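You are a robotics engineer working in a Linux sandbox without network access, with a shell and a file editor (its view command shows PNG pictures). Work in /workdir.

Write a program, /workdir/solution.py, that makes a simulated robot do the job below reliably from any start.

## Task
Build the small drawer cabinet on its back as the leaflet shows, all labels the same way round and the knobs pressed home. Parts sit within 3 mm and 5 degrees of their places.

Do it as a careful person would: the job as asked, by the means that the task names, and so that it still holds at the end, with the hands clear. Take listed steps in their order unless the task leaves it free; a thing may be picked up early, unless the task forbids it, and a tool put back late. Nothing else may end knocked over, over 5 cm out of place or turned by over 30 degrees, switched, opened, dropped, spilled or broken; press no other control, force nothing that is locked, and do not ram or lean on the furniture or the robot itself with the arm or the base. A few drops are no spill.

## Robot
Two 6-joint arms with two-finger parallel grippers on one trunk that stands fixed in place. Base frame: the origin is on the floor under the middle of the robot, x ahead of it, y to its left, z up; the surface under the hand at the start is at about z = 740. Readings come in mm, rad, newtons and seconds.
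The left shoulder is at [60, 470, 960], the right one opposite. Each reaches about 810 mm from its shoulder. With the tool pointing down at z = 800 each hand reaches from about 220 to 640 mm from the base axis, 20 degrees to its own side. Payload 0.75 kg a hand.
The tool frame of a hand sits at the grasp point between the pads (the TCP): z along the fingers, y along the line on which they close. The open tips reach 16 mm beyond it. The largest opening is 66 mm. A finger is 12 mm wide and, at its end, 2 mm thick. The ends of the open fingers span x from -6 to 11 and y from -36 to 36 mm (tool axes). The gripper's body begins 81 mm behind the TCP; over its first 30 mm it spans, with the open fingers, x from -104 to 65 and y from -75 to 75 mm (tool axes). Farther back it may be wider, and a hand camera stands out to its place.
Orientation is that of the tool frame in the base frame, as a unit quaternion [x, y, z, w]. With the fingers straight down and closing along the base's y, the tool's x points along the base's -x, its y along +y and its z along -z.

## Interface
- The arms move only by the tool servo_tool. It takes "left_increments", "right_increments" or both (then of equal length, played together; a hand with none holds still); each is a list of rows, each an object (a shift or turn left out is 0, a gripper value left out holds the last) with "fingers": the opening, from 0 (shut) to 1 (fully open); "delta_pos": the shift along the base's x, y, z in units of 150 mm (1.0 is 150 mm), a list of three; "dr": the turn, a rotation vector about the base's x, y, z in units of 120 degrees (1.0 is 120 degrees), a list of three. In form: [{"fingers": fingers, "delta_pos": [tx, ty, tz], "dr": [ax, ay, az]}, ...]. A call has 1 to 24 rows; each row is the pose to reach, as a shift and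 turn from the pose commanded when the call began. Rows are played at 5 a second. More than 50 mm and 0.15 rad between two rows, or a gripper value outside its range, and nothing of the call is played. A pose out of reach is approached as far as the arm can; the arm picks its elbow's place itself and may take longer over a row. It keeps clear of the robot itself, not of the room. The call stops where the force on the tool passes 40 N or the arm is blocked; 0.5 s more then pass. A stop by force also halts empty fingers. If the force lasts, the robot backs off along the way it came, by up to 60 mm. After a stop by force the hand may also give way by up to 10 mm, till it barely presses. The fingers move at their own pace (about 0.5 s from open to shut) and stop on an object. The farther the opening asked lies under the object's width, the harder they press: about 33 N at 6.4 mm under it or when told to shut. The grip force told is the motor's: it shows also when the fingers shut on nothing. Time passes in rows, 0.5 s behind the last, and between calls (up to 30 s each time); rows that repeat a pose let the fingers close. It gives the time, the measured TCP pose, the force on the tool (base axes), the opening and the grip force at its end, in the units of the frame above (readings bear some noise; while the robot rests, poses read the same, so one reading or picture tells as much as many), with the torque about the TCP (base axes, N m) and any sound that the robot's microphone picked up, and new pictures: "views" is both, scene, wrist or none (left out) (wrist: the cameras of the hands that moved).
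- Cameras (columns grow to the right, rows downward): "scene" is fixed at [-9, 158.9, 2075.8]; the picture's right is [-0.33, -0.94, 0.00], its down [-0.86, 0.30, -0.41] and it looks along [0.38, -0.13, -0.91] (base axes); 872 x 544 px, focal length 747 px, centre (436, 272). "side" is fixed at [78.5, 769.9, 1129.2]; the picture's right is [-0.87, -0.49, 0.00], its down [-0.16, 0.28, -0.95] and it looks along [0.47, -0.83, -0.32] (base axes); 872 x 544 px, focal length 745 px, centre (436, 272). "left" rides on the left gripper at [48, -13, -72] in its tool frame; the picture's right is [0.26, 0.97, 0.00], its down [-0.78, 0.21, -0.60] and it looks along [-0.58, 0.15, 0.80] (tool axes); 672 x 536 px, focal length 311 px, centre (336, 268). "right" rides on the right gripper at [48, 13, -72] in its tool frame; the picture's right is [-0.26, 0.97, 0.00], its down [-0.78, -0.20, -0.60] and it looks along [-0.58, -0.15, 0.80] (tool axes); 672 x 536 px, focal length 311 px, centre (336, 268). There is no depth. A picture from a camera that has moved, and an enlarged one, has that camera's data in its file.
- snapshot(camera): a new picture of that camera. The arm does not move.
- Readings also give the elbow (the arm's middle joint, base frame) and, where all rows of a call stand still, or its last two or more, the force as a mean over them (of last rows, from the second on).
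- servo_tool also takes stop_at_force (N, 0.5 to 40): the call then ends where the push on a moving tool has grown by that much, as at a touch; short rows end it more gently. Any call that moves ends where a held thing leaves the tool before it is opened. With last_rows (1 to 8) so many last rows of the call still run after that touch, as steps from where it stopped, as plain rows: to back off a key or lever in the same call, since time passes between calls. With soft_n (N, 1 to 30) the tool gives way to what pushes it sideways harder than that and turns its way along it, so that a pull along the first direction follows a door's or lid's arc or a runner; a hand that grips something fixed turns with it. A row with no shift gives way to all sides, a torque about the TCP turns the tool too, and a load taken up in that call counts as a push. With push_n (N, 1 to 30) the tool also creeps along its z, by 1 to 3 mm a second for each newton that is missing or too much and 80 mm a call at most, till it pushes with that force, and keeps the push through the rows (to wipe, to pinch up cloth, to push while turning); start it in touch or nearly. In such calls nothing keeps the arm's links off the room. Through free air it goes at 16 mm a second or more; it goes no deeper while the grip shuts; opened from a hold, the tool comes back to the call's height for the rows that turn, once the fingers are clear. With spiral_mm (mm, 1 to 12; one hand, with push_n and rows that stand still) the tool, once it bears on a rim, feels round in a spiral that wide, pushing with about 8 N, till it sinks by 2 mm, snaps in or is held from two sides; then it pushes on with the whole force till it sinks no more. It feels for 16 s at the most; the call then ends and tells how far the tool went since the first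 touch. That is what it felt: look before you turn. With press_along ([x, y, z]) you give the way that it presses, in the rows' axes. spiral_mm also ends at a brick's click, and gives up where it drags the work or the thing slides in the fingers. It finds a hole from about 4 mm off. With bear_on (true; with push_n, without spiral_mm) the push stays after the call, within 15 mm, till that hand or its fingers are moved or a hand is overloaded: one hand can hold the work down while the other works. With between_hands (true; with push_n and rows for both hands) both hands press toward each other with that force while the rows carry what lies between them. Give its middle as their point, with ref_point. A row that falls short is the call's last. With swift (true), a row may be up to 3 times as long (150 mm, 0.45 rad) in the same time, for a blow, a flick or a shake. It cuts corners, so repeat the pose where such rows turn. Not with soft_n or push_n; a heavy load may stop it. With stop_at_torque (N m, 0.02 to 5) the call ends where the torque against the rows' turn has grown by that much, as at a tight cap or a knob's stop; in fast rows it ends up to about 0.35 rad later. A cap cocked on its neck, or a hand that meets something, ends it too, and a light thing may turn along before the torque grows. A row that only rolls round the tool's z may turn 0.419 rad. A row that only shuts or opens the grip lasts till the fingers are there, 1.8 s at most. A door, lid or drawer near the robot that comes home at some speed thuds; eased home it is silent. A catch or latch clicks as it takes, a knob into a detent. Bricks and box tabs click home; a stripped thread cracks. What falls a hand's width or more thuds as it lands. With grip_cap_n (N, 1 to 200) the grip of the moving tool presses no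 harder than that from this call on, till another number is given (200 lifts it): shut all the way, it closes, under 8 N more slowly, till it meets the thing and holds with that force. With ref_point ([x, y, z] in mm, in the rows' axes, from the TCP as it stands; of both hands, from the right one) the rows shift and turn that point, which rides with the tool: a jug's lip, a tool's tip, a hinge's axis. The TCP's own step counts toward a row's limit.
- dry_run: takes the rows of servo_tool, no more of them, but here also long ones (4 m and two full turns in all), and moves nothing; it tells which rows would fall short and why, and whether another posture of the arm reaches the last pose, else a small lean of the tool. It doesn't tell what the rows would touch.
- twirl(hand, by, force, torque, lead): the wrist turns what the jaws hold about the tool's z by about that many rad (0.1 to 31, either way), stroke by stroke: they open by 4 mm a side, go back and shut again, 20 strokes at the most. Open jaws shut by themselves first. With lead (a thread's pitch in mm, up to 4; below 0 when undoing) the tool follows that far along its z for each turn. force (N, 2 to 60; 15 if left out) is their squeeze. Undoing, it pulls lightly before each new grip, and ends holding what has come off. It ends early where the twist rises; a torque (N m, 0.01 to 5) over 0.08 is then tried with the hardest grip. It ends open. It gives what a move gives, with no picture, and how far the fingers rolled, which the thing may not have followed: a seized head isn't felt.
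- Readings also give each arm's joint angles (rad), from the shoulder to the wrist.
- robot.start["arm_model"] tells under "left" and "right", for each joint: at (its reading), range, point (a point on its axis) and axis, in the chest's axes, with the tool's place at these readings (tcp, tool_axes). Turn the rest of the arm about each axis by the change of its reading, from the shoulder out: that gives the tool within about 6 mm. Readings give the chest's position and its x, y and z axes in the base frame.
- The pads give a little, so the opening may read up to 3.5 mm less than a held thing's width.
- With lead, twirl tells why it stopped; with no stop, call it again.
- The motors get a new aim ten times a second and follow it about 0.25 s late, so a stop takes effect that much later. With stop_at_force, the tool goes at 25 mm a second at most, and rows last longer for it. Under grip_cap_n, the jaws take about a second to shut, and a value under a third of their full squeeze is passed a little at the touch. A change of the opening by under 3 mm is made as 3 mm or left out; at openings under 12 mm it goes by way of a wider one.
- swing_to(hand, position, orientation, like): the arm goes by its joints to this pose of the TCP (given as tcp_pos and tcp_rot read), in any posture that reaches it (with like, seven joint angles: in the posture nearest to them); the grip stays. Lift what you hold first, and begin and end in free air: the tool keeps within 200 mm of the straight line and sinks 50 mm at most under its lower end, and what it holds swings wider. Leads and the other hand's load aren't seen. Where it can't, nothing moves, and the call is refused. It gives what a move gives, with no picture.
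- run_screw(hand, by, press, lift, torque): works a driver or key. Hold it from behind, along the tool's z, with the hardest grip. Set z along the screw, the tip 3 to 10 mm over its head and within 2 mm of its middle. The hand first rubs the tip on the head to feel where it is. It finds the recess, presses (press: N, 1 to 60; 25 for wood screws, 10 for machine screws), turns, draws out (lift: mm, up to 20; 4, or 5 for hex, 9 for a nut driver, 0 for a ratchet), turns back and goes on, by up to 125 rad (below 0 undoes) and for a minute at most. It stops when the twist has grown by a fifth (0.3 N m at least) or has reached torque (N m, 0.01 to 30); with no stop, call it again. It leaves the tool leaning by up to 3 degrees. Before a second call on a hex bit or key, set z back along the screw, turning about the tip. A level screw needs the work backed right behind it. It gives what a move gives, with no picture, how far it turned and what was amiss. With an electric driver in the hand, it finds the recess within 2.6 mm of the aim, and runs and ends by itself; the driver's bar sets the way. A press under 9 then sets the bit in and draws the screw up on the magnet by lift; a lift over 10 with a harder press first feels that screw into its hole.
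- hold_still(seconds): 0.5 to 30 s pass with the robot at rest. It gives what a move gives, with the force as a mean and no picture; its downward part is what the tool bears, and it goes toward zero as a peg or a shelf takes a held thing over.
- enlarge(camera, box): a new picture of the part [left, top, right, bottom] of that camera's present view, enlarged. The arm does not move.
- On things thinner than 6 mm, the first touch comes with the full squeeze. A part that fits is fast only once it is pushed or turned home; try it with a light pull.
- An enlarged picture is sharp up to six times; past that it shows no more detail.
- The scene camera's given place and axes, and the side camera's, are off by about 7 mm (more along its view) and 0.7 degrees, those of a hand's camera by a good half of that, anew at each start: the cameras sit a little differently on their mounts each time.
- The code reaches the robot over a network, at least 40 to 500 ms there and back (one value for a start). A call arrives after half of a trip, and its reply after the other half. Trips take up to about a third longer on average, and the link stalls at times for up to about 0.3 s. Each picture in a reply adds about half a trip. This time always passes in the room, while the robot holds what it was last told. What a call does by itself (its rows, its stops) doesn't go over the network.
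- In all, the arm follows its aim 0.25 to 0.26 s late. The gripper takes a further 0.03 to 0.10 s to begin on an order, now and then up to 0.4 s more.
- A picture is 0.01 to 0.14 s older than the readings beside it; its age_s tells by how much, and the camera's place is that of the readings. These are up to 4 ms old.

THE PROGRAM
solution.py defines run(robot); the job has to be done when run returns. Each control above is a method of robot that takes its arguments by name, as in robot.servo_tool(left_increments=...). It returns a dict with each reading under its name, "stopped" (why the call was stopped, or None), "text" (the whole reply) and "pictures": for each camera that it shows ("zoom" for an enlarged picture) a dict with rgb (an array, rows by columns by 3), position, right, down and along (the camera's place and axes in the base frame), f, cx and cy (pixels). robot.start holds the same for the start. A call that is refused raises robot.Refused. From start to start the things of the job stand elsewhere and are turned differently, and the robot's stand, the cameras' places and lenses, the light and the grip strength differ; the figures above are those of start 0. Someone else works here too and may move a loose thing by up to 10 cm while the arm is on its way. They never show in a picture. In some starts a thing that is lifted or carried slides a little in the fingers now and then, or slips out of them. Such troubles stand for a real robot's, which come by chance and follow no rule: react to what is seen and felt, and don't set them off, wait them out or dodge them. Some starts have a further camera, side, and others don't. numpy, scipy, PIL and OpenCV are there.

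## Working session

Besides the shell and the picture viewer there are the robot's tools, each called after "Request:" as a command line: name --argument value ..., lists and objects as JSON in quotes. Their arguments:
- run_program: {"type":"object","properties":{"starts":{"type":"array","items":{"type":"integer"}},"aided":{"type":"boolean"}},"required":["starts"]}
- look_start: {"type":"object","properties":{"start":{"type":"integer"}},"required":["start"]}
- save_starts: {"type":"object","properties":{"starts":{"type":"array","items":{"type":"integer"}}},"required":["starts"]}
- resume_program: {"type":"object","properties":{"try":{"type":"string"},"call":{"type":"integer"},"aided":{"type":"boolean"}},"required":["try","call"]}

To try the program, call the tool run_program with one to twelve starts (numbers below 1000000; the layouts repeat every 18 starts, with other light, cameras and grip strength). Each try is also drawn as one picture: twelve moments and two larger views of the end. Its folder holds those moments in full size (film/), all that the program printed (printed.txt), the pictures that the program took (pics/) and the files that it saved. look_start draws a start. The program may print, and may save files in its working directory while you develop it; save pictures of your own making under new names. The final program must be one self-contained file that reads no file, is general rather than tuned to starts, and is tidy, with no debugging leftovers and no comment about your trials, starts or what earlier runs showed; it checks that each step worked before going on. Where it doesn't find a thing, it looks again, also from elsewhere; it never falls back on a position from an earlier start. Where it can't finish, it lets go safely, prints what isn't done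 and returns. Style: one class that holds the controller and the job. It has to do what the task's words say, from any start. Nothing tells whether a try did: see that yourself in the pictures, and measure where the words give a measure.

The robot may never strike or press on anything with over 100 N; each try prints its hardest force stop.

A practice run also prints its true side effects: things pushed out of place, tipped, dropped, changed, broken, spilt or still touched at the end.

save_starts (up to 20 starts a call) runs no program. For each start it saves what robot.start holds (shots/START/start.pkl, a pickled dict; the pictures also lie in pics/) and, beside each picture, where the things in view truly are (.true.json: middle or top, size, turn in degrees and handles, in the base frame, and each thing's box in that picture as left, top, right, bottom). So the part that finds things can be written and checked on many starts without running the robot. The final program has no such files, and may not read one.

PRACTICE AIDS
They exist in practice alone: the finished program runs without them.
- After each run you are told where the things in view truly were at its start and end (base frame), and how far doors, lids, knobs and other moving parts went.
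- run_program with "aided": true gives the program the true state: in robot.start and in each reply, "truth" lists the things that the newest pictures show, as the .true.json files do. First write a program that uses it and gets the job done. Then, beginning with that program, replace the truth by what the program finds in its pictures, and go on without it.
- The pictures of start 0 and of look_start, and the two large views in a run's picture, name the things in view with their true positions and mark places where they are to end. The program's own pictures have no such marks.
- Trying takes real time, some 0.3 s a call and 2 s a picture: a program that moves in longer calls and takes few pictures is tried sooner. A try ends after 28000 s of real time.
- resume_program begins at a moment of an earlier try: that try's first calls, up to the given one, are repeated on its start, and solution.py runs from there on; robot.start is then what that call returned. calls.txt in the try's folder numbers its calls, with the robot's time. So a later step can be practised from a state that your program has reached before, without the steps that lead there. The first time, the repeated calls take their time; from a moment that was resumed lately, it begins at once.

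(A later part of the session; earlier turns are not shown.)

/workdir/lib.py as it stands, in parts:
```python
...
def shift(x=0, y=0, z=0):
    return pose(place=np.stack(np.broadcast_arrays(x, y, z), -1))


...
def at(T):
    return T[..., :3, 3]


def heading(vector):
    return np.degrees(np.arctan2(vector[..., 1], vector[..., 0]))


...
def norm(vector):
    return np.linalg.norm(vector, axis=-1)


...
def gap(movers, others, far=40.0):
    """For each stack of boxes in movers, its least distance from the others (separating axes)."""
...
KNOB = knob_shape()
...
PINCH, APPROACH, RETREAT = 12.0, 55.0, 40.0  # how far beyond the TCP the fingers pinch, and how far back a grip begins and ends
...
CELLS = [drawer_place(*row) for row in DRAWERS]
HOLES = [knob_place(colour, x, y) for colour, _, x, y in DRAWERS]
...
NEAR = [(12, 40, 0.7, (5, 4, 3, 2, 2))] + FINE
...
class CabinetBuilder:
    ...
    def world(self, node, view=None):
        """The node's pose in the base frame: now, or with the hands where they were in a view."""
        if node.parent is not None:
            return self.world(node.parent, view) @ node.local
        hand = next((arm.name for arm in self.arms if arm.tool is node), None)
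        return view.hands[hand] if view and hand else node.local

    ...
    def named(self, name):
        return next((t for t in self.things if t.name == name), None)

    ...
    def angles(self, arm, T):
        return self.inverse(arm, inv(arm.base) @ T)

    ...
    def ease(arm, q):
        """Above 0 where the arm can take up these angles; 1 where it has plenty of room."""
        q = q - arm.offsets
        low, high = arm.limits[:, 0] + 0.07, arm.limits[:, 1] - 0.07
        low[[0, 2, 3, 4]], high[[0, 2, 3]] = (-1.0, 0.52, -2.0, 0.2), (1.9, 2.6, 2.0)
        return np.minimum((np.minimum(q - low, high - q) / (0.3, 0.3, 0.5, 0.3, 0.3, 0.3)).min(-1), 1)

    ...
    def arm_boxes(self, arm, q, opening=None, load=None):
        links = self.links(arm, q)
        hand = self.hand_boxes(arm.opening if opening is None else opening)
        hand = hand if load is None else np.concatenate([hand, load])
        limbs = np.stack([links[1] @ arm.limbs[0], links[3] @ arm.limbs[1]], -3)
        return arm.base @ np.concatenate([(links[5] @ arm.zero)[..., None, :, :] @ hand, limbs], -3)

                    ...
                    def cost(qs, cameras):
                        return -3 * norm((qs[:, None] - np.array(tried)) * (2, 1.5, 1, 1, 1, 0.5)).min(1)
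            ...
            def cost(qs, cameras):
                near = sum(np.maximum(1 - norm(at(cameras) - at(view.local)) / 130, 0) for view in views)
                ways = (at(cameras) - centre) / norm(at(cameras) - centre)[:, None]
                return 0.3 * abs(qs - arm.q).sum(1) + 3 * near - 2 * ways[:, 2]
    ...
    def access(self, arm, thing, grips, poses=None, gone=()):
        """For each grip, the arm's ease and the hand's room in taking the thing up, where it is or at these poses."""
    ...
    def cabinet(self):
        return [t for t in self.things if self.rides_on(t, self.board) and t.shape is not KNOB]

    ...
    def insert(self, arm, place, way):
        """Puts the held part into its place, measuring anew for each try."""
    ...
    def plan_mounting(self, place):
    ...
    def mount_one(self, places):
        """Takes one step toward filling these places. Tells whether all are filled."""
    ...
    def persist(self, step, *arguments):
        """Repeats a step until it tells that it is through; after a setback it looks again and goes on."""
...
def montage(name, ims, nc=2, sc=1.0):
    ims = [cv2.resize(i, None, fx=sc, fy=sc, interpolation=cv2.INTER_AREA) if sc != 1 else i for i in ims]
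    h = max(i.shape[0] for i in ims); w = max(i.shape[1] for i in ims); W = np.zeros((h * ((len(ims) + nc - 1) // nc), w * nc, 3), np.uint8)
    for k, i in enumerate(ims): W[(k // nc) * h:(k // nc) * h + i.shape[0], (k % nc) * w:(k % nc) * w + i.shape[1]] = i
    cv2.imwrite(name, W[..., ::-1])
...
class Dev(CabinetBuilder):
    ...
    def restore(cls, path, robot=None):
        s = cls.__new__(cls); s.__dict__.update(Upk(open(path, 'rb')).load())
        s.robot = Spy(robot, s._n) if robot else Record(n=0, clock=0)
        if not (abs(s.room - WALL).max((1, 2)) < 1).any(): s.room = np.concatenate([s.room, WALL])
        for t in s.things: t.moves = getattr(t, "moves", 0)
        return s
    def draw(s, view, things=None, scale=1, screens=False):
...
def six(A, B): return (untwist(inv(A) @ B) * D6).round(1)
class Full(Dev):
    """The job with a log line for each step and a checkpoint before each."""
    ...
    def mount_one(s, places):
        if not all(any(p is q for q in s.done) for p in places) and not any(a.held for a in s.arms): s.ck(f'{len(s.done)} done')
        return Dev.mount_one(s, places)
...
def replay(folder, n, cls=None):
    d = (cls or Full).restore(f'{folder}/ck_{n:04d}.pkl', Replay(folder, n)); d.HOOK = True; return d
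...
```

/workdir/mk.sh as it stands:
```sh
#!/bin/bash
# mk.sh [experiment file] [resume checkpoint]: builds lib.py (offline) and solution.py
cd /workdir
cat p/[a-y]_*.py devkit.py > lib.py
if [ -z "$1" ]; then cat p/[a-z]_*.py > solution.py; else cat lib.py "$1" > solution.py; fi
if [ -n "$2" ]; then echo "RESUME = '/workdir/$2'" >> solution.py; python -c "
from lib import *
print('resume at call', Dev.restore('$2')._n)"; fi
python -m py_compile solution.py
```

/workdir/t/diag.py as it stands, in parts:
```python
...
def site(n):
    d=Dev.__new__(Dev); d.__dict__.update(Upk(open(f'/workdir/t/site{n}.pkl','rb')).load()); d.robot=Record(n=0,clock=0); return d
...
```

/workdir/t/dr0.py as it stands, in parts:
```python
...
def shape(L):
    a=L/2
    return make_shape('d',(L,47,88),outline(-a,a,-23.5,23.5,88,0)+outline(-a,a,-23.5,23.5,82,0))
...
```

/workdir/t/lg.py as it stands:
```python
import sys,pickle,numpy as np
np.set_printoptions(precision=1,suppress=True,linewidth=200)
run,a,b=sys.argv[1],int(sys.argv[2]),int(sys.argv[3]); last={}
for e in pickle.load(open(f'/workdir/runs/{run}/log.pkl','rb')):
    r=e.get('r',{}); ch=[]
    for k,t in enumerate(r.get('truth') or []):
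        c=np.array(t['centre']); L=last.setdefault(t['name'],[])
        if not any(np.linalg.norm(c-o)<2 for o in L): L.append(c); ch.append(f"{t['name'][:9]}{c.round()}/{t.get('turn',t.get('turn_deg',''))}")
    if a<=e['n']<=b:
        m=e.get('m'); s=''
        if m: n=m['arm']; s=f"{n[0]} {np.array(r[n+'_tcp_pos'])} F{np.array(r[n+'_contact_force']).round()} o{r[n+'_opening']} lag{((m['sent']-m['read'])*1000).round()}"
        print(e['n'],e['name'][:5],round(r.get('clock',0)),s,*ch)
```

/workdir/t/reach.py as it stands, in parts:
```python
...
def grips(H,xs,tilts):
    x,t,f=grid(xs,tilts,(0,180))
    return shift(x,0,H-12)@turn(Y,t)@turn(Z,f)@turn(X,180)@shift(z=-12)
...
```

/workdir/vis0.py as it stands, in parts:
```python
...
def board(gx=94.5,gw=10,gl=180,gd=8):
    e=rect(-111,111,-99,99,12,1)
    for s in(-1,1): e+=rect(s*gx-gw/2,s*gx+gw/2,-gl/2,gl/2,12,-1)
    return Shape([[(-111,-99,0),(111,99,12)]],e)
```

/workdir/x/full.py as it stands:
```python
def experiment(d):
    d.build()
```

View /workdir/runs/046_start9/film.png

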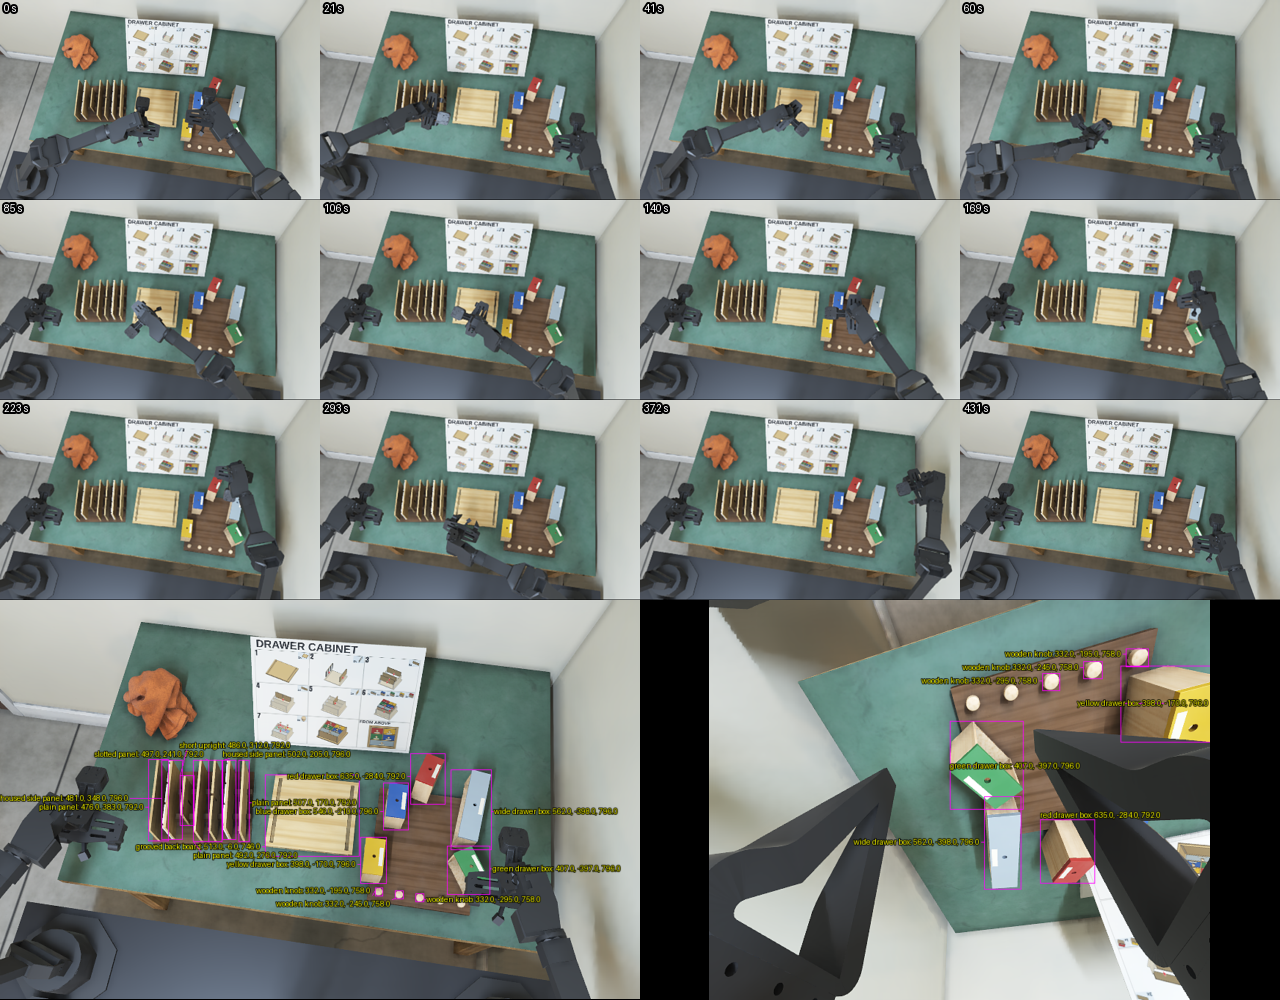

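```bash
cd /workdir && python t/lg.py 046_start16 105 127 | cut -c1-230; cat > t/r1.py <<'EOF'
import sys; sys.path.insert(0,'/workdir')
from lib import *
ims=[]
class R(Full):
    def fit(s,views,things,free,rounds=NEAR,hiding=None):
        r=Full.fit(s,views,things,free,rounds,hiding)
        if s.right.held is not None and s.right.held.shape is KNOB and things[0].shape is KNOB and len(things)==2:
            print(s.robot.n,[round(t.match,2) for t in things],len(views))
            if things[0].match<0.7:
                for v in (views+views)[:3]: ims.append(s.draw(v,things))
        return r
for n in 805,905,1024:
    d=replay('runs/046_start7',n,R)
    try: d.persist(d.mount_one,HOLES) if n==1024 else d.mount_one(HOLES)
    except (EOFError,Setback,AssertionError) as e: print('end',repr(e))
montage('v/r1.png',ims,3,0.7)
EOF
python t/r1.py 2>&1 | grep -v "^\[" 
```

```text
105 servo 298 r [ 198.7 -168.6  928.3] F[2. 5. 0.] o65.9 lag[  3. -12.  -1. -17.  -7.   9.]
106 snaps 0  housed si[309. -72. 816.]/
107 enlar 0 
108 servo 301 l [286.  -59.9 865. ] F[-0. -2. -5.] o8.2 lag[ -3. -41.  -9.  -5.  -6.   6.] housed si[310. -73. 826.]/
109 servo 304 l [285.5 -58.1 850.7] F[ 0. -0.  1.] o8.2 lag[-2. -7. -9. -1.  0. -1.] housed si[309. -72. 812.]/
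110 servo 305 l [285.4 -59.2 850.1] F[-2.  9.  0.] o8.2 lag[ -1. -11. -17.   5.   4. -10.]
111 servo 307 l [285.5 -59.  843.3] F[0. 1. 3.] o8.2 lag[-1. -6. -4. -0. -4. -2.] housed si[309. -73. 804.]/
112 servo 310 l [279.6 -54.9 841. ] F[  4. -11.  -4.] o8.2 lag[  9. -38.   5.  -6.  -8.   3.] housed si[303. -68. 801.]/
113 servo 314 r [ 298.3 -401.7 1006.4] F[-0.  1. -4.] o65.9 lag[ -3. -14. -16.  -0.   6.  -2.] grooved b[303.  14. 746.]/
114 servo 319 l [276.3 -76.9 838.9] F[-2. 13. -1.] o8.2 lag[  9.  -5. -22.  -1.   6.   2.] grooved b[300.  14. 746.]/ housed si[299. -82. 796.]/
115 servo 321 l [278.8 -79.8 835.4] F[-3. 13.  2.] o8.2 lag[ -6. -10.  -7.   3.  -6.   4.] grooved b[299.  12. 746.]/ housed si[300. -84. 792.]/
116 servo 323 l [279.7 -79.6 835.4] F[-2. -3.  4.] o8.2 lag[-12.  -8.  -6. -10.  -5.   6.]
117 servo 326 l [277.7 -81.  863.2] F[ 1. -2. -6.] o8.2 lag[ -1. -49.  -5.  -1.  -4.  -4.] housed si[299. -85. 820.]/
118 servo 328 l [284.3 -59.8 871.2] F[ 2. -9. -3.] o8.2 lag[ -3. -44.   3.  -7.  -6.   1.] housed si[308. -73. 832.]/
119 servo 331 l [284.1 -58.2 859.1] F[ 1. -1.  2.] o8.2 lag[ -3.  -6.  -3. -10.  -6.  -2.] housed si[308. -72. 820.]/
120 snaps 0 
121 servo 334 r [ 391.8 -198.8  923.5] F[-7. -2.  0.] o65.9 lag[  4.  -2. -17.  10.   6.   1.]
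122 snaps 0 
123 enlar 0 
124 servo 341 r [ 194.8 -165.2  928.7] F[2. 6. 0.] o65.9 lag[ -4. -12.  -4.  -7.  -7.  -3.]
125 snaps 0 
126 enlar 0 
127 servo 344 l [283.4 -57.4 864.2] F[ 0. -1. -6.] o8.2 lag[ -3. -40. -10. -10.  -4.   4.] housed si[307. -71. 825.]/
826 [np.float64(0.22), np.float64(0.95)] 3
847 [np.float64(0.76), np.float64(0.98)] 3
923 [np.float64(0.95), np.float64(0.95)] 3
944 [np.float64(0.61), np.float64(0.99)] 3
965 [np.float64(0.32), np.float64(1.0)] 3
In pressing a knob, the right arm was stopped: stopped in row 4 (right hand): the force on the tool passed its limit at 40 N (the readings are from after the stop); the commanded pose is now the measured one.
end Setback('the knob does not sit in its place')
1042 [np.float64(0.83), np.float64(0.68)] 3
Setback: something is in the right hand's way.
1059 [np.float64(0.29), np.float64(0.59)] 3
Setback: the knob does not sit in its place.
Setback: no knob can be taken up.
Setback: no knob can be taken up.
Setback: no knob can be taken up.
end EOFError()
```

View /workdir/v/r1.png

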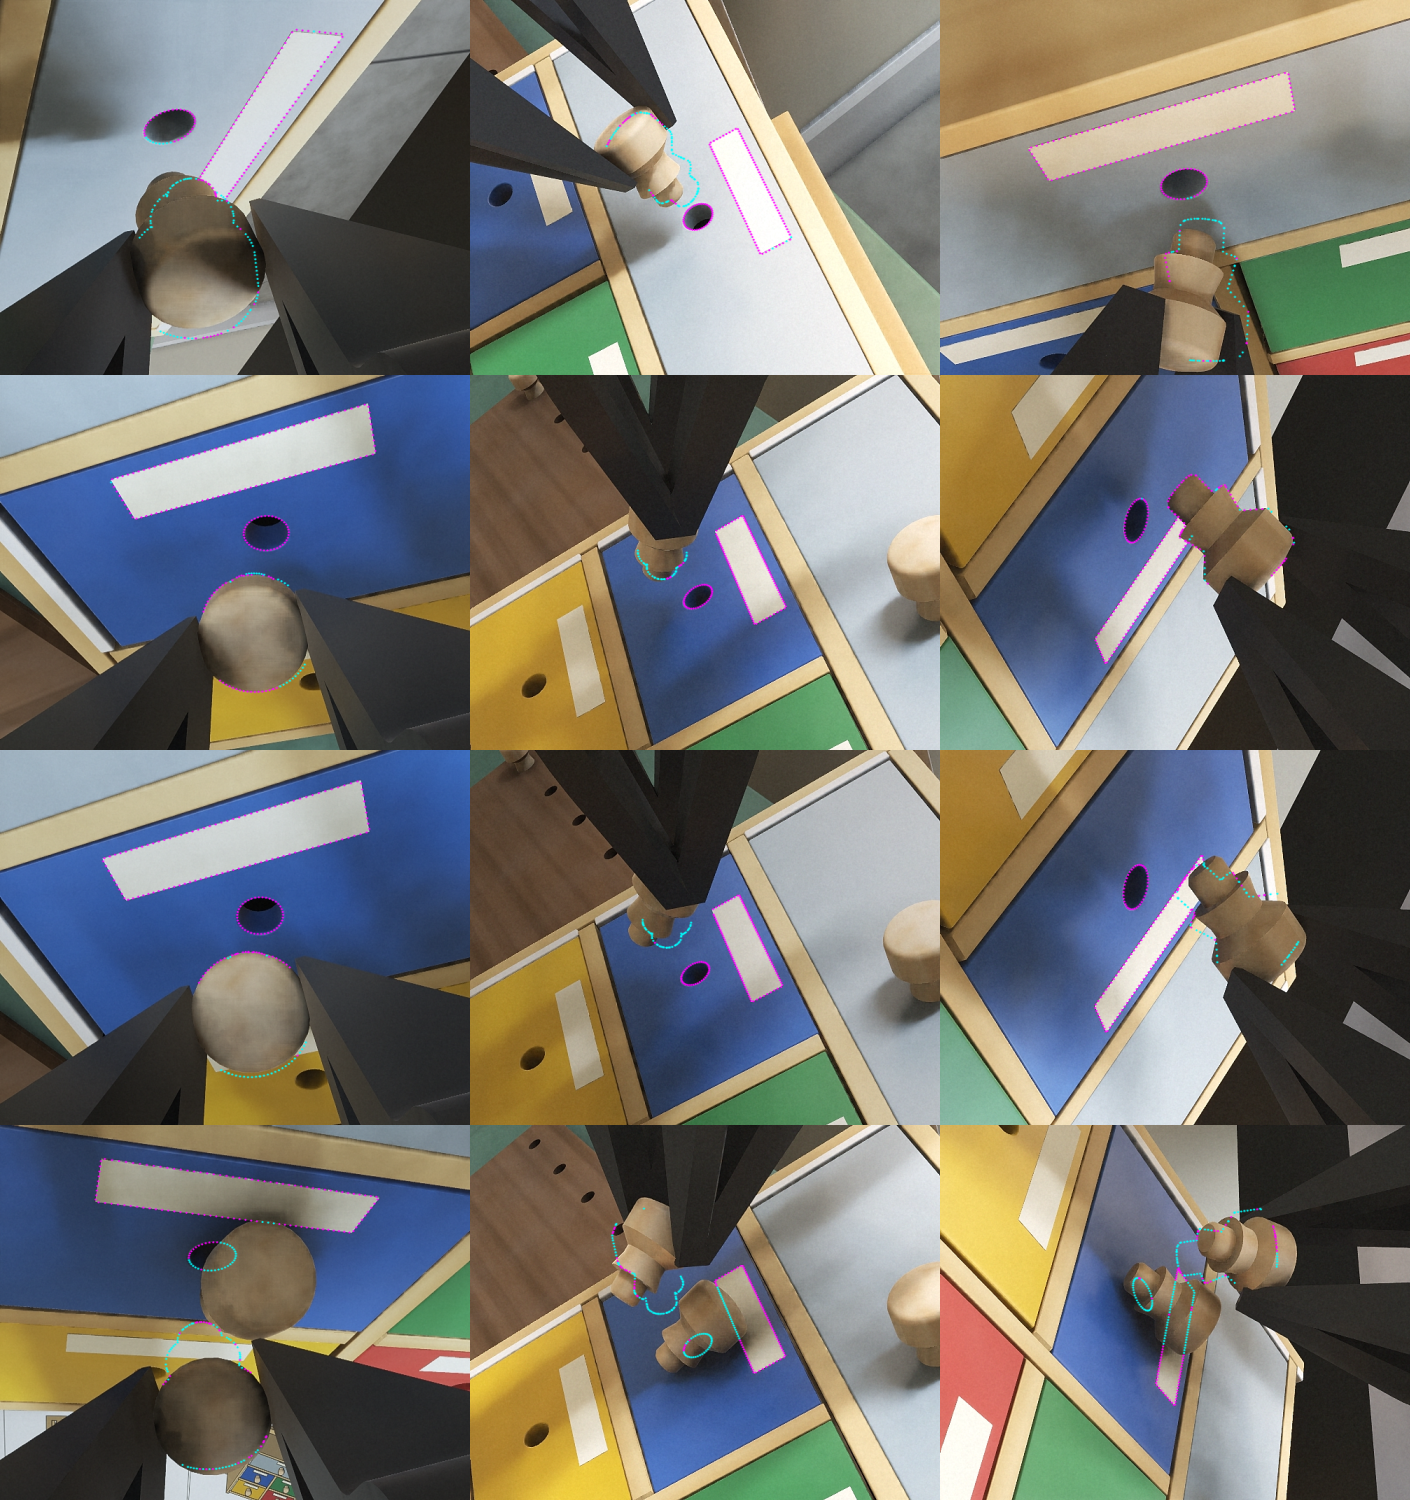

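```bash
cd /workdir && cat > t/st.py <<'EOF'
import re,glob,sys,numpy as np
for f in sorted(glob.glob('/workdir/runs/'+(sys.argv[1] if len(sys.argv)>1 else '0[34]*')+'/log.txt')):
    out=[]; name=None; n=0; first=False
    for l in open(f):
        m=re.search(r'\] take (.*?) (left|right)',l)
        if m: name=m.group(1); n+=1; first=True
        m=re.search(r'held \[(.*?)\] ([\d.]+)',l)
        if m and first:
            v=np.array(m.group(1).split(),float); first=False
            if np.linalg.norm(v[:3])>4 or abs(v[3:]).max()>4: out.append(f'{name}{v} {m.group(2)}')
        if 'left the tool' in l: out.append(f'DROP {name} {l.split()[0]}')
        if 'refit' in l and 'False' in l and first: out.append(f'moved? {name}')
    if n>2: print(f.split('/')[-2],n,*out,sep=' | ')
EOF
python t/st.py
```

```text
039_start1 | 7 | side[ 4.2  0.1 -4.3  0.2 -1.  -0.1] 0.9
039_start13 | 3 | side[-10.8  -0.4  12.8   0.4   7.2   1.1] 0.86
039_start17 | 5 | side[-7.6  0.1 -3.6  0.7  4.9 -0.4] 0.86
040_start10 | 11 | moved? blue drawer
040_start12 | 14 | DROP wide drawer [447]
040_start14 | 17
041_start14 | 5
042_start14 | 5
044_start14 | 3
045_start14 | 3 | DROP knob [822]
046_start11 | 10 | side[-3.3 -0.6 -2.6  1.1  2.4 -0.9] 0.75 | plain panel[  0.3   0.8 -17.4   0.5  -0.2   0.1] 0.91 | DROP plain panel [230] | moved? plain panel | moved? plain panel | moved? plain panel | moved? plain panel
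046_start32 | 21 | side[-4.   0.4 -1.8  0.1  2.9 -0.1] 0.81 | side[-4.  -0.7 -0.  -0.2 -0.   0.2] 0.91 | plain panel[ 9.4 -0.6  1.9 -0.2 -0.1  0. ] 0.9 | blue drawer[-0.5  0.4 -4.   0.2 -0.  -0.2] 0.91 | wide drawer[-0.2 -0.3 -4.4 -0.2  0.1  0. ] 0.97
046_start7 | 35 | side[ -8.3   0.1 -18.3   0.3   4.1   1. ] 0.76 | moved? green drawer | moved? green drawer | DROP green drawer [637] | moved? green drawer | moved? green drawer
```

```bash
cd /workdir && cat t/sim.py t/simall.sh && cat > t/b2.py <<'EOF'
import sys; sys.path.insert(0,'/workdir')
from lib import *
d=Dev.restore('runs/046_start7/ck_0611.pkl' if os.path.exists('runs/046_start7/ck_0611.pkl') else sorted(glob.glob('runs/046_start7/ck_061*.pkl'))[0])
place=CELLS[1]; t=d.named('green drawer'); print(at(t.local),heading(t.local[:3,0]),'board',at(d.board.local),heading(d.board.local[:3,0]),'site',at(d.site),heading(d.site[:3,0]))
for name,B in ('site',d.site),('board',d.board.local):
    tools=B@np.array([w.poses for w in place.ways])[:,None]@place.grips.poses[:,None]
    for arm in d.arms:
        e=d.ease(arm,d.angles(arm,tools)).min(-1).max(0); a=d.access(arm,t,place.grips)[0]
        print(name,arm.name,'fit max',e.max().round(2),'n>0.25',(e>0.25).sum(),'cheap',((e>0.25)&(place.grips.cost<0.25)).sum(),'access',a.max().round(2),'both',np.minimum(a,e).max().round(2))
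p=d.plan_mounting(place); print(p and (p.merit,p.ease,p.arm.name))
EOF
python t/b2.py; grep -n "board" runs/046_start7/log.txt | grep -v watch | cut -c1-150
```

```text
import sys; sys.path.insert(0,'/workdir')
from tr import *
class Sim(Dev):
    def play(s,arm,path,fingers=None,**k):
        arm.q=arm.aim=path[-1]; arm.sent=s.order(arm,arm.q); arm.tool.local=s.tool_at(arm,arm.q); arm.in_step=True
        if fingers is not None: arm.fingers=fingers
        arm.opening=arm.fingers if arm.fingers>0 else arm.grip.width
    def resync(s,arm): arm.in_step=True
    def shoot(s,*a): return Record(local=np.eye(4),parent=None)
    def refit(s,*a): return True
    def fit(s,*a,**k): pass
    def find_cabinet(s,*a): pass
    def fit_held(s,*a): pass
    def misplacement(s,v,t): t.local=t.home; return 0
    def locate_board(s): s.board.local=flat(*at(s.board.local)[:2],TABLE,heading(s.board.local[:3,0]))
    def survey_loose(s): pass
    def push(s,arm,p,f,T): s.glide(arm,T)
    def loaded(s,arm,poses,*a): return poses
    def views_of(s,arm,points,count,**o):
        v,c=Dev.views_of(s,arm,points,count,**o)
        if len(v)<2: print(f'<{len(v)} views>',end=' ')
        return v,c
    def take(s,g):
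        lean=np.degrees(np.arccos(np.clip(-(s.world(g.thing)@g.pose)[2,2],-1,1)))
        print(f"{g.thing.name[:6].strip()}{'' if hasattr(g,'place') else '*'}:{g.arm.name[0]}{g.merit:.1f}/{lean:.0f}",end=' '); Dev.take(s,g)
    def set_down(s,arm,T): print(f'->({T[0,3]:.0f},{T[1,3]:.0f})',end=' '); Dev.set_down(s,arm,T)
for n in (map(int,sys.argv[1:]) if len(sys.argv)>1 else STARTS):
    d=Sim.__new__(Sim); d.__dict__.update(Upk(open(f'/workdir/t/site{n}.pkl','rb')).load()); d.robot=Record(n=0,clock=0); t0=time.time()
    d.room=np.concatenate([d.room,WALL]); d.site=d.choose_site()
    for a in d.arms: a.grip=None
    for t in d.things: t.moves=0
    print(n,at(d.site)[:2].round(),round(heading(d.site[:3,0])),f'{time.time()-t0:.0f}s',end=' ')
    d.calibrate=d.survey=lambda:None
    d.build(); print(f'{time.time()-t0:.0f}s',flush=True)
import resource; print('MB',resource.getrusage(resource.RUSAGE_SELF).ru_maxrss//1024)
cd /workdir; ./mk.sh x/full.py
timeout 550 python t/sim.py 0 1 2 4 6 8 > t/simA.txt 2>&1 & timeout 550 python t/sim.py 10 12 13 14 15 17 > t/simB.txt 2>&1; wait; cat t/simA.txt t/simB.txt | uniq | sed 's/side:.*uprigh[^ ]*/.../'
[ 437. -300.  752.] -90.00000000000001 board [367.55  28.6  743.27] -103.41059913414156 site [370.  26. 740.] -100.0
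site left fit max 1.0 n>0.25 124 cheap 96 access -1.0 both -1.0
site right fit max 1.0 n>0.25 40 cheap 16 access 1.0 both 1.0
board left fit max 1.0 n>0.25 129 cheap 99 access -1.0 both -1.0
board right fit max 1.0 n>0.25 38 cheap 14 access 1.0 both 1.0
None
5:[74 t=230] CK board
10:[89 t=277] board False [475.   3. 740.] -91.0 site [370.  26. 740.] -100.0
11:[89 t=277] CK board
12:[89 t=277] take board right merit 0.5 lean 0 [475.   3. 740.] for -
13:[91 t=282]   refit board True 1.0 [-0.4  0.3 -0.4  0.   0.   0. ]
15:[103 t=309] board False [369.  26. 740.] -102.0 site [370.  26. 740.] -100.0
16:[103 t=309] CK board
17:[103 t=309] board True [369.  26. 740.] -102.0 site [370.  26. 740.] -100.0
```

```bash
cd /workdir && cat > t/b3.py <<'EOF'
import sys; sys.path.insert(0,'/workdir')
from lib import *
d=Dev.restore(sorted(glob.glob('runs/046_start7/ck_061*.pkl'))[0])
place=CELLS[1]; t=d.named('green drawer'); arm=d.right; G=place.grips
a,room=d.access(arm,t,G)
ways=d.board.local@np.array([w.poses for w in place.ways])
for w in range(2):
  for g in range(len(G.poses)):
    tools=ways[w]@G.poses[g]; tools=np.concatenate([tools,tools[-1:]@shift(z=-RETREAT)]); qs=d.angles(arm,tools); e=d.ease(arm,qs)
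    if e.min()>0.25 and a[g]>0:
        B=d.arm_boxes(arm,qs,G.opening)
        hits=[(o.name,gap(B,d.world(o)@o.shape.hull).round(1).min(),gap(B,d.world(o)@o.shape.hull).argmin()) for o in d.things if o is not t]
        print(w,g,e.min().round(2),a[g].round(2),G.cost[g].round(2),[(n,float(x),int(k)) for n,x,k in hits if x<4],gap(B,d.room).min().round(),gap(B,d.unexplored).min().round())
print([(o.name,six(o.home,o.local)) for o in d.cabinet() if hasattr(o,'home') and o.shape.kind=='drawer'])
EOF
python t/b3.py | head -24 | cut -c1-250
```

```text
0 24 0.28 1.0 0.29 [('slotted panel', 2.3, 7), ('plain panel', 2.3, 7), ('red drawer', 2.4, 7), ('wide drawer', 0.6, 7)] 40.0 40.0
0 25 0.33 1.0 0.29 [('slotted panel', 1.9, 7), ('plain panel', 1.9, 7), ('red drawer', 2.0, 7), ('wide drawer', 0.2, 7)] 40.0 40.0
0 26 0.68 1.0 0.38 [('slotted panel', 2.0, 7), ('plain panel', 2.0, 7), ('red drawer', 2.1, 7), ('wide drawer', 0.3, 7)] 40.0 40.0
0 27 0.37 1.0 0.38 [('slotted panel', 1.5, 7), ('plain panel', 1.5, 7), ('red drawer', 1.6, 7), ('wide drawer', -0.2, 7)] 40.0 40.0
0 28 0.86 1.0 0.49 [('slotted panel', 1.8, 7), ('plain panel', 1.8, 7), ('red drawer', 1.8, 7), ('wide drawer', 0.1, 7)] 40.0 40.0
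0 29 0.46 1.0 0.49 [('slotted panel', 1.2, 7), ('plain panel', 1.2, 7), ('red drawer', 1.3, 7), ('wide drawer', -0.5, 7)] 40.0 40.0
0 54 0.51 1.0 0.23 [('slotted panel', 2.3, 7), ('plain panel', 2.3, 7), ('red drawer', 2.5, 7), ('wide drawer', 0.7, 7)] 40.0 40.0
0 55 0.32 1.0 0.23 [('slotted panel', 1.9, 7), ('plain panel', 1.9, 7), ('red drawer', 2.1, 7), ('wide drawer', 0.2, 7)] 40.0 40.0
0 56 0.86 1.0 0.32 [('slotted panel', 2.0, 7), ('plain panel', 2.0, 7), ('red drawer', 2.2, 7), ('wide drawer', 0.4, 7)] 40.0 40.0
0 57 0.37 1.0 0.32 [('slotted panel', 1.5, 7), ('plain panel', 1.5, 7), ('red drawer', 1.7, 7), ('wide drawer', -0.1, 7)] 40.0 40.0
0 58 0.78 1.0 0.43 [('slotted panel', 1.8, 7), ('plain panel', 1.8, 7), ('red drawer', 1.9, 7), ('wide drawer', 0.1, 7)] 40.0 40.0
0 59 0.47 1.0 0.43 [('slotted panel', 1.2, 7), ('plain panel', 1.2, 7), ('red drawer', 1.4, 7), ('wide drawer', -0.5, 7)] 40.0 40.0
0 82 0.3 1.0 0.13 [('slotted panel', 2.7, 7), ('plain panel', 2.7, 7), ('red drawer', 3.0, 7), ('wide drawer', 1.0, 7)] 40.0 40.0
0 83 0.29 1.0 0.13 [('slotted panel', 2.3, 7), ('plain panel', 2.3, 7), ('red drawer', 2.6, 7), ('wide drawer', 0.7, 7)] 40.0 40.0
0 84 0.7 1.0 0.21 [('slotted panel', 2.3, 7), ('plain panel', 2.3, 7), ('red drawer', 2.6, 7), ('wide drawer', 0.7, 7)] 40.0 40.0
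0 85 0.32 1.0 0.21 [('slotted panel', 1.9, 7), ('plain panel', 1.9, 7), ('red drawer', 2.2, 7), ('wide drawer', 0.3, 7)] 40.0 40.0
0 86 1.0 1.0 0.3 [('slotted panel', 2.0, 7), ('plain panel', 2.0, 7), ('red drawer', 2.3, 7), ('wide drawer', 0.4, 7)] 40.0 40.0
0 87 0.37 1.0 0.3 [('slotted panel', 1.5, 7), ('plain panel', 1.5, 7), ('red drawer', 1.8, 7), ('wide drawer', -0.1, 7)] 40.0 40.0
0 88 0.7 1.0 0.4 [('slotted panel', 1.8, 7), ('plain panel', 1.8, 7), ('red drawer', 2.1, 7), ('wide drawer', 0.1, 7)] 40.0 40.0
0 89 0.48 1.0 0.4 [('slotted panel', 1.2, 7), ('plain panel', 1.2, 7), ('red drawer', 1.5, 7), ('wide drawer', -0.4, 7)] 40.0 40.0
0 112 0.53 1.0 0.15 [('slotted panel', 2.7, 7), ('plain panel', 2.7, 7), ('red drawer', 3.1, 7), ('wide drawer', 1.1, 7)] 40.0 40.0
0 113 0.28 1.0 0.15 [('slotted panel', 2.3, 7), ('plain panel', 2.3, 7), ('red drawer', 2.8, 7), ('wide drawer', 0.7, 7)] 40.0 40.0
0 114 0.87 1.0 0.23 [('slotted panel', 2.3, 7), ('plain panel', 2.3, 7), ('red drawer', 2.7, 7), ('wide drawer', 0.7, 7)] 40.0 40.0
0 115 0.31 1.0 0.23 [('slotted panel', 1.9, 7), ('plain panel', 1.9, 7), ('red drawer', 2.3, 7), ('wide drawer', 0.3, 7)] 40.0 40.0Exception ignored on flushing sys.stdout:
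BrokenPipeError: [Errno 32] Broken pipe
```

```bash
cd /workdir && ls && wc -l p/*.py && cat mk.sh && cat p/a_geom.py
```

```text
__pycache__
an1.py
an10.py
an11.py
an12.py
an13.py
an14.py
an15.py
an1b.py
an2.py
an3.py
an4.py
an5.py
an6.py
an7.py
an8.py
an9.py
dev0.py
devkit.py
kin0.py
lib.py
lib0.py
mk.sh
mont.py
p
pics
rows.pkl
runs
shots
solution.py
start0
t
tr.py
v
vis0.py
vis1.py
x
   131 p/a_geom.py
   325 p/b_kit.py
   312 p/c_arm.py
   228 p/d_see.py
   331 p/e_find.py
   312 p/f_hand.py
   320 p/g_job.py
     3 p/z_run.py
  1962 total
#!/bin/bash
# mk.sh [experiment file] [resume checkpoint]: builds lib.py (offline) and solution.py
cd /workdir
cat p/[a-y]_*.py devkit.py > lib.py
if [ -z "$1" ]; then cat p/[a-z]_*.py > solution.py; else cat lib.py "$1" > solution.py; fi
if [ -n "$2" ]; then echo "RESUME = '/workdir/$2'" >> solution.py; python -c "
from lib import *
print('resume at call', Dev.restore('$2')._n)"; fi
python -m py_compile solution.py
"""Builds the small drawer cabinet on its back with two arms and their hand cameras.

Lengths are in mm. A pose is a 4 x 4 matrix, and a box is the matrix that maps the cube
[-1, 1]^3 onto it. Most helpers take whole stacks of them.
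"""
from types import SimpleNamespace as Record

import cv2
import numpy as np
from scipy.optimize import least_squares, linear_sum_assignment
from scipy.spatial.transform import Rotation

X, Y, Z = np.eye(3)
CUBE = np.array([(x, y, z) for x in (-1, 1) for y in (-1, 1) for z in (-1, 1)], float)


# ---------------------------------------------------------------------------- geometry

def pose(axes=np.eye(3), place=np.zeros(3)):
    T = np.zeros(np.broadcast_shapes(np.shape(axes)[:-2], np.shape(place)[:-1]) + (4, 4))
    T[..., :3, :3], T[..., :3, 3], T[..., 3, 3] = axes, place, 1
    return T


def spin(vector):
    vector = np.asarray(vector, float)
    return Rotation.from_rotvec(vector.reshape(-1, 3)).as_matrix().reshape(vector.shape + (3,))


def unspin(axes):
    return Rotation.from_matrix(axes.reshape(-1, 3, 3)).as_rotvec().reshape(axes.shape[:-1])


def shift(x=0, y=0, z=0):
    return pose(place=np.stack(np.broadcast_arrays(x, y, z), -1))


def turn(axis, degrees):
    return pose(spin(np.radians(degrees)[..., None] * axis))


def flat(x, y, z, degrees):
    return shift(x, y, z) @ turn(Z, degrees)


def twist(six):
    return pose(spin(six[..., 3:]), six[..., :3])


def untwist(T):
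    return np.concatenate([T[..., :3, 3], unspin(T[..., :3, :3])], -1)


def inv(T):
    back = np.swapaxes(T[..., :3, :3], -1, -2)
    return pose(back, -(back @ T[..., :3, 3:])[..., 0])


def apply(T, points):
    return np.atleast_2d(points) @ np.swapaxes(T[..., :3, :3], -1, -2) + T[..., None, :3, 3]


def at(T):
    return T[..., :3, 3]


def heading(vector):
    return np.degrees(np.arctan2(vector[..., 1], vector[..., 0]))


def wrap(degrees, period=360):
    return (degrees + period / 2) % period - period / 2


def norm(vector):
    return np.linalg.norm(vector, axis=-1)


def grid(*ranges):
    return [a.ravel() for a in np.meshgrid(*ranges, indexing="ij")]


def between(A, B, share):
    """The poses at these shares of the straight way from A to B."""
    share = np.asarray(share, float)[..., None]
    return pose(A[:3, :3] @ spin(share * unspin(A[:3, :3].T @ B[:3, :3])), at(A) + share * (at(B) - at(A)))


def boxes(*spans):
    """Boxes from rows of x0, x1, y0, y1, z0, z1."""
    spans = np.reshape(spans, (-1, 3, 2)).astype(float)
    return pose(np.eye(3) * np.ptp(spans, axis=2)[:, None] / 2, spans.mean(2))


def grown(some, margin):
    some = some.copy()
    some[..., :3, :3] *= 1 + margin / np.linalg.norm(some[..., :3, :3], axis=-2, keepdims=True)
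    return some


def gap(movers, others, far=40.0):
    """For each stack of boxes in movers, its least distance from the others (separating axes)."""
    if len(movers) > 250:
        return np.concatenate([gap(movers[k:k + 250], others, far) for k in range(0, len(movers), 250)])
    out = np.full(len(movers), far)
    a, b = np.linalg.norm(movers[..., :3, :3], axis=-2), np.linalg.norm(others[:, :3, :3], axis=-2)
    axes = others[:, :3, :3] / b[:, None]
    offsets = np.einsum("pnmi,mij->pnmj", at(movers)[:, :, None] - at(others), axes, optimize=True)
    p, n, m = np.nonzero(norm(np.maximum(abs(offsets) - b, 0)) - norm(a)[..., None] < far)
    a, b, t = a[p, n], b[m], offsets[p, n, m]
    R = np.swapaxes(axes[m], 1, 2) @ (movers[p, n, :3, :3] / a[:, None])
    S, i, j = abs(R), [1, 2, 0], [2, 0, 1]
    faces = abs(t) - b - (S * a[:, None]).sum(2)
    own_faces = abs((R * t[..., None]).sum(1)) - a - (S * b[..., None]).sum(1)
    crossed = (abs(t[:, j, None] * R[:, i] - t[:, i, None] * R[:, j]) - 0.05
               - b[:, i, None] * S[:, j] - b[:, j, None] * S[:, i]
               - a[:, None, i] * S[..., j] - a[:, None, j] * S[..., i]) / np.sqrt(np.maximum(1 - R * R, 1e-6))
    np.minimum.at(out, p, np.hstack([faces, own_faces, crossed.reshape(-1, 9)]).max(1))
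    return out


def hidden(eye, points, screens):
    """Which points lie in or behind any of the boxes, seen from the eye."""
    back = np.linalg.inv(screens)
    origin = apply(back, eye[None]).astype(np.float32)
    rays = ((points - eye) @ np.swapaxes(back[:, :3, :3], 1, 2) + 1e-9).astype(np.float32)
    middle, half = -origin / rays, 1 / abs(rays)
    enter, leave = (middle - half).max(2), (middle + half).min(2)
    return ((enter < leave) & (enter > 0) & (enter < 1)).any(0)
```

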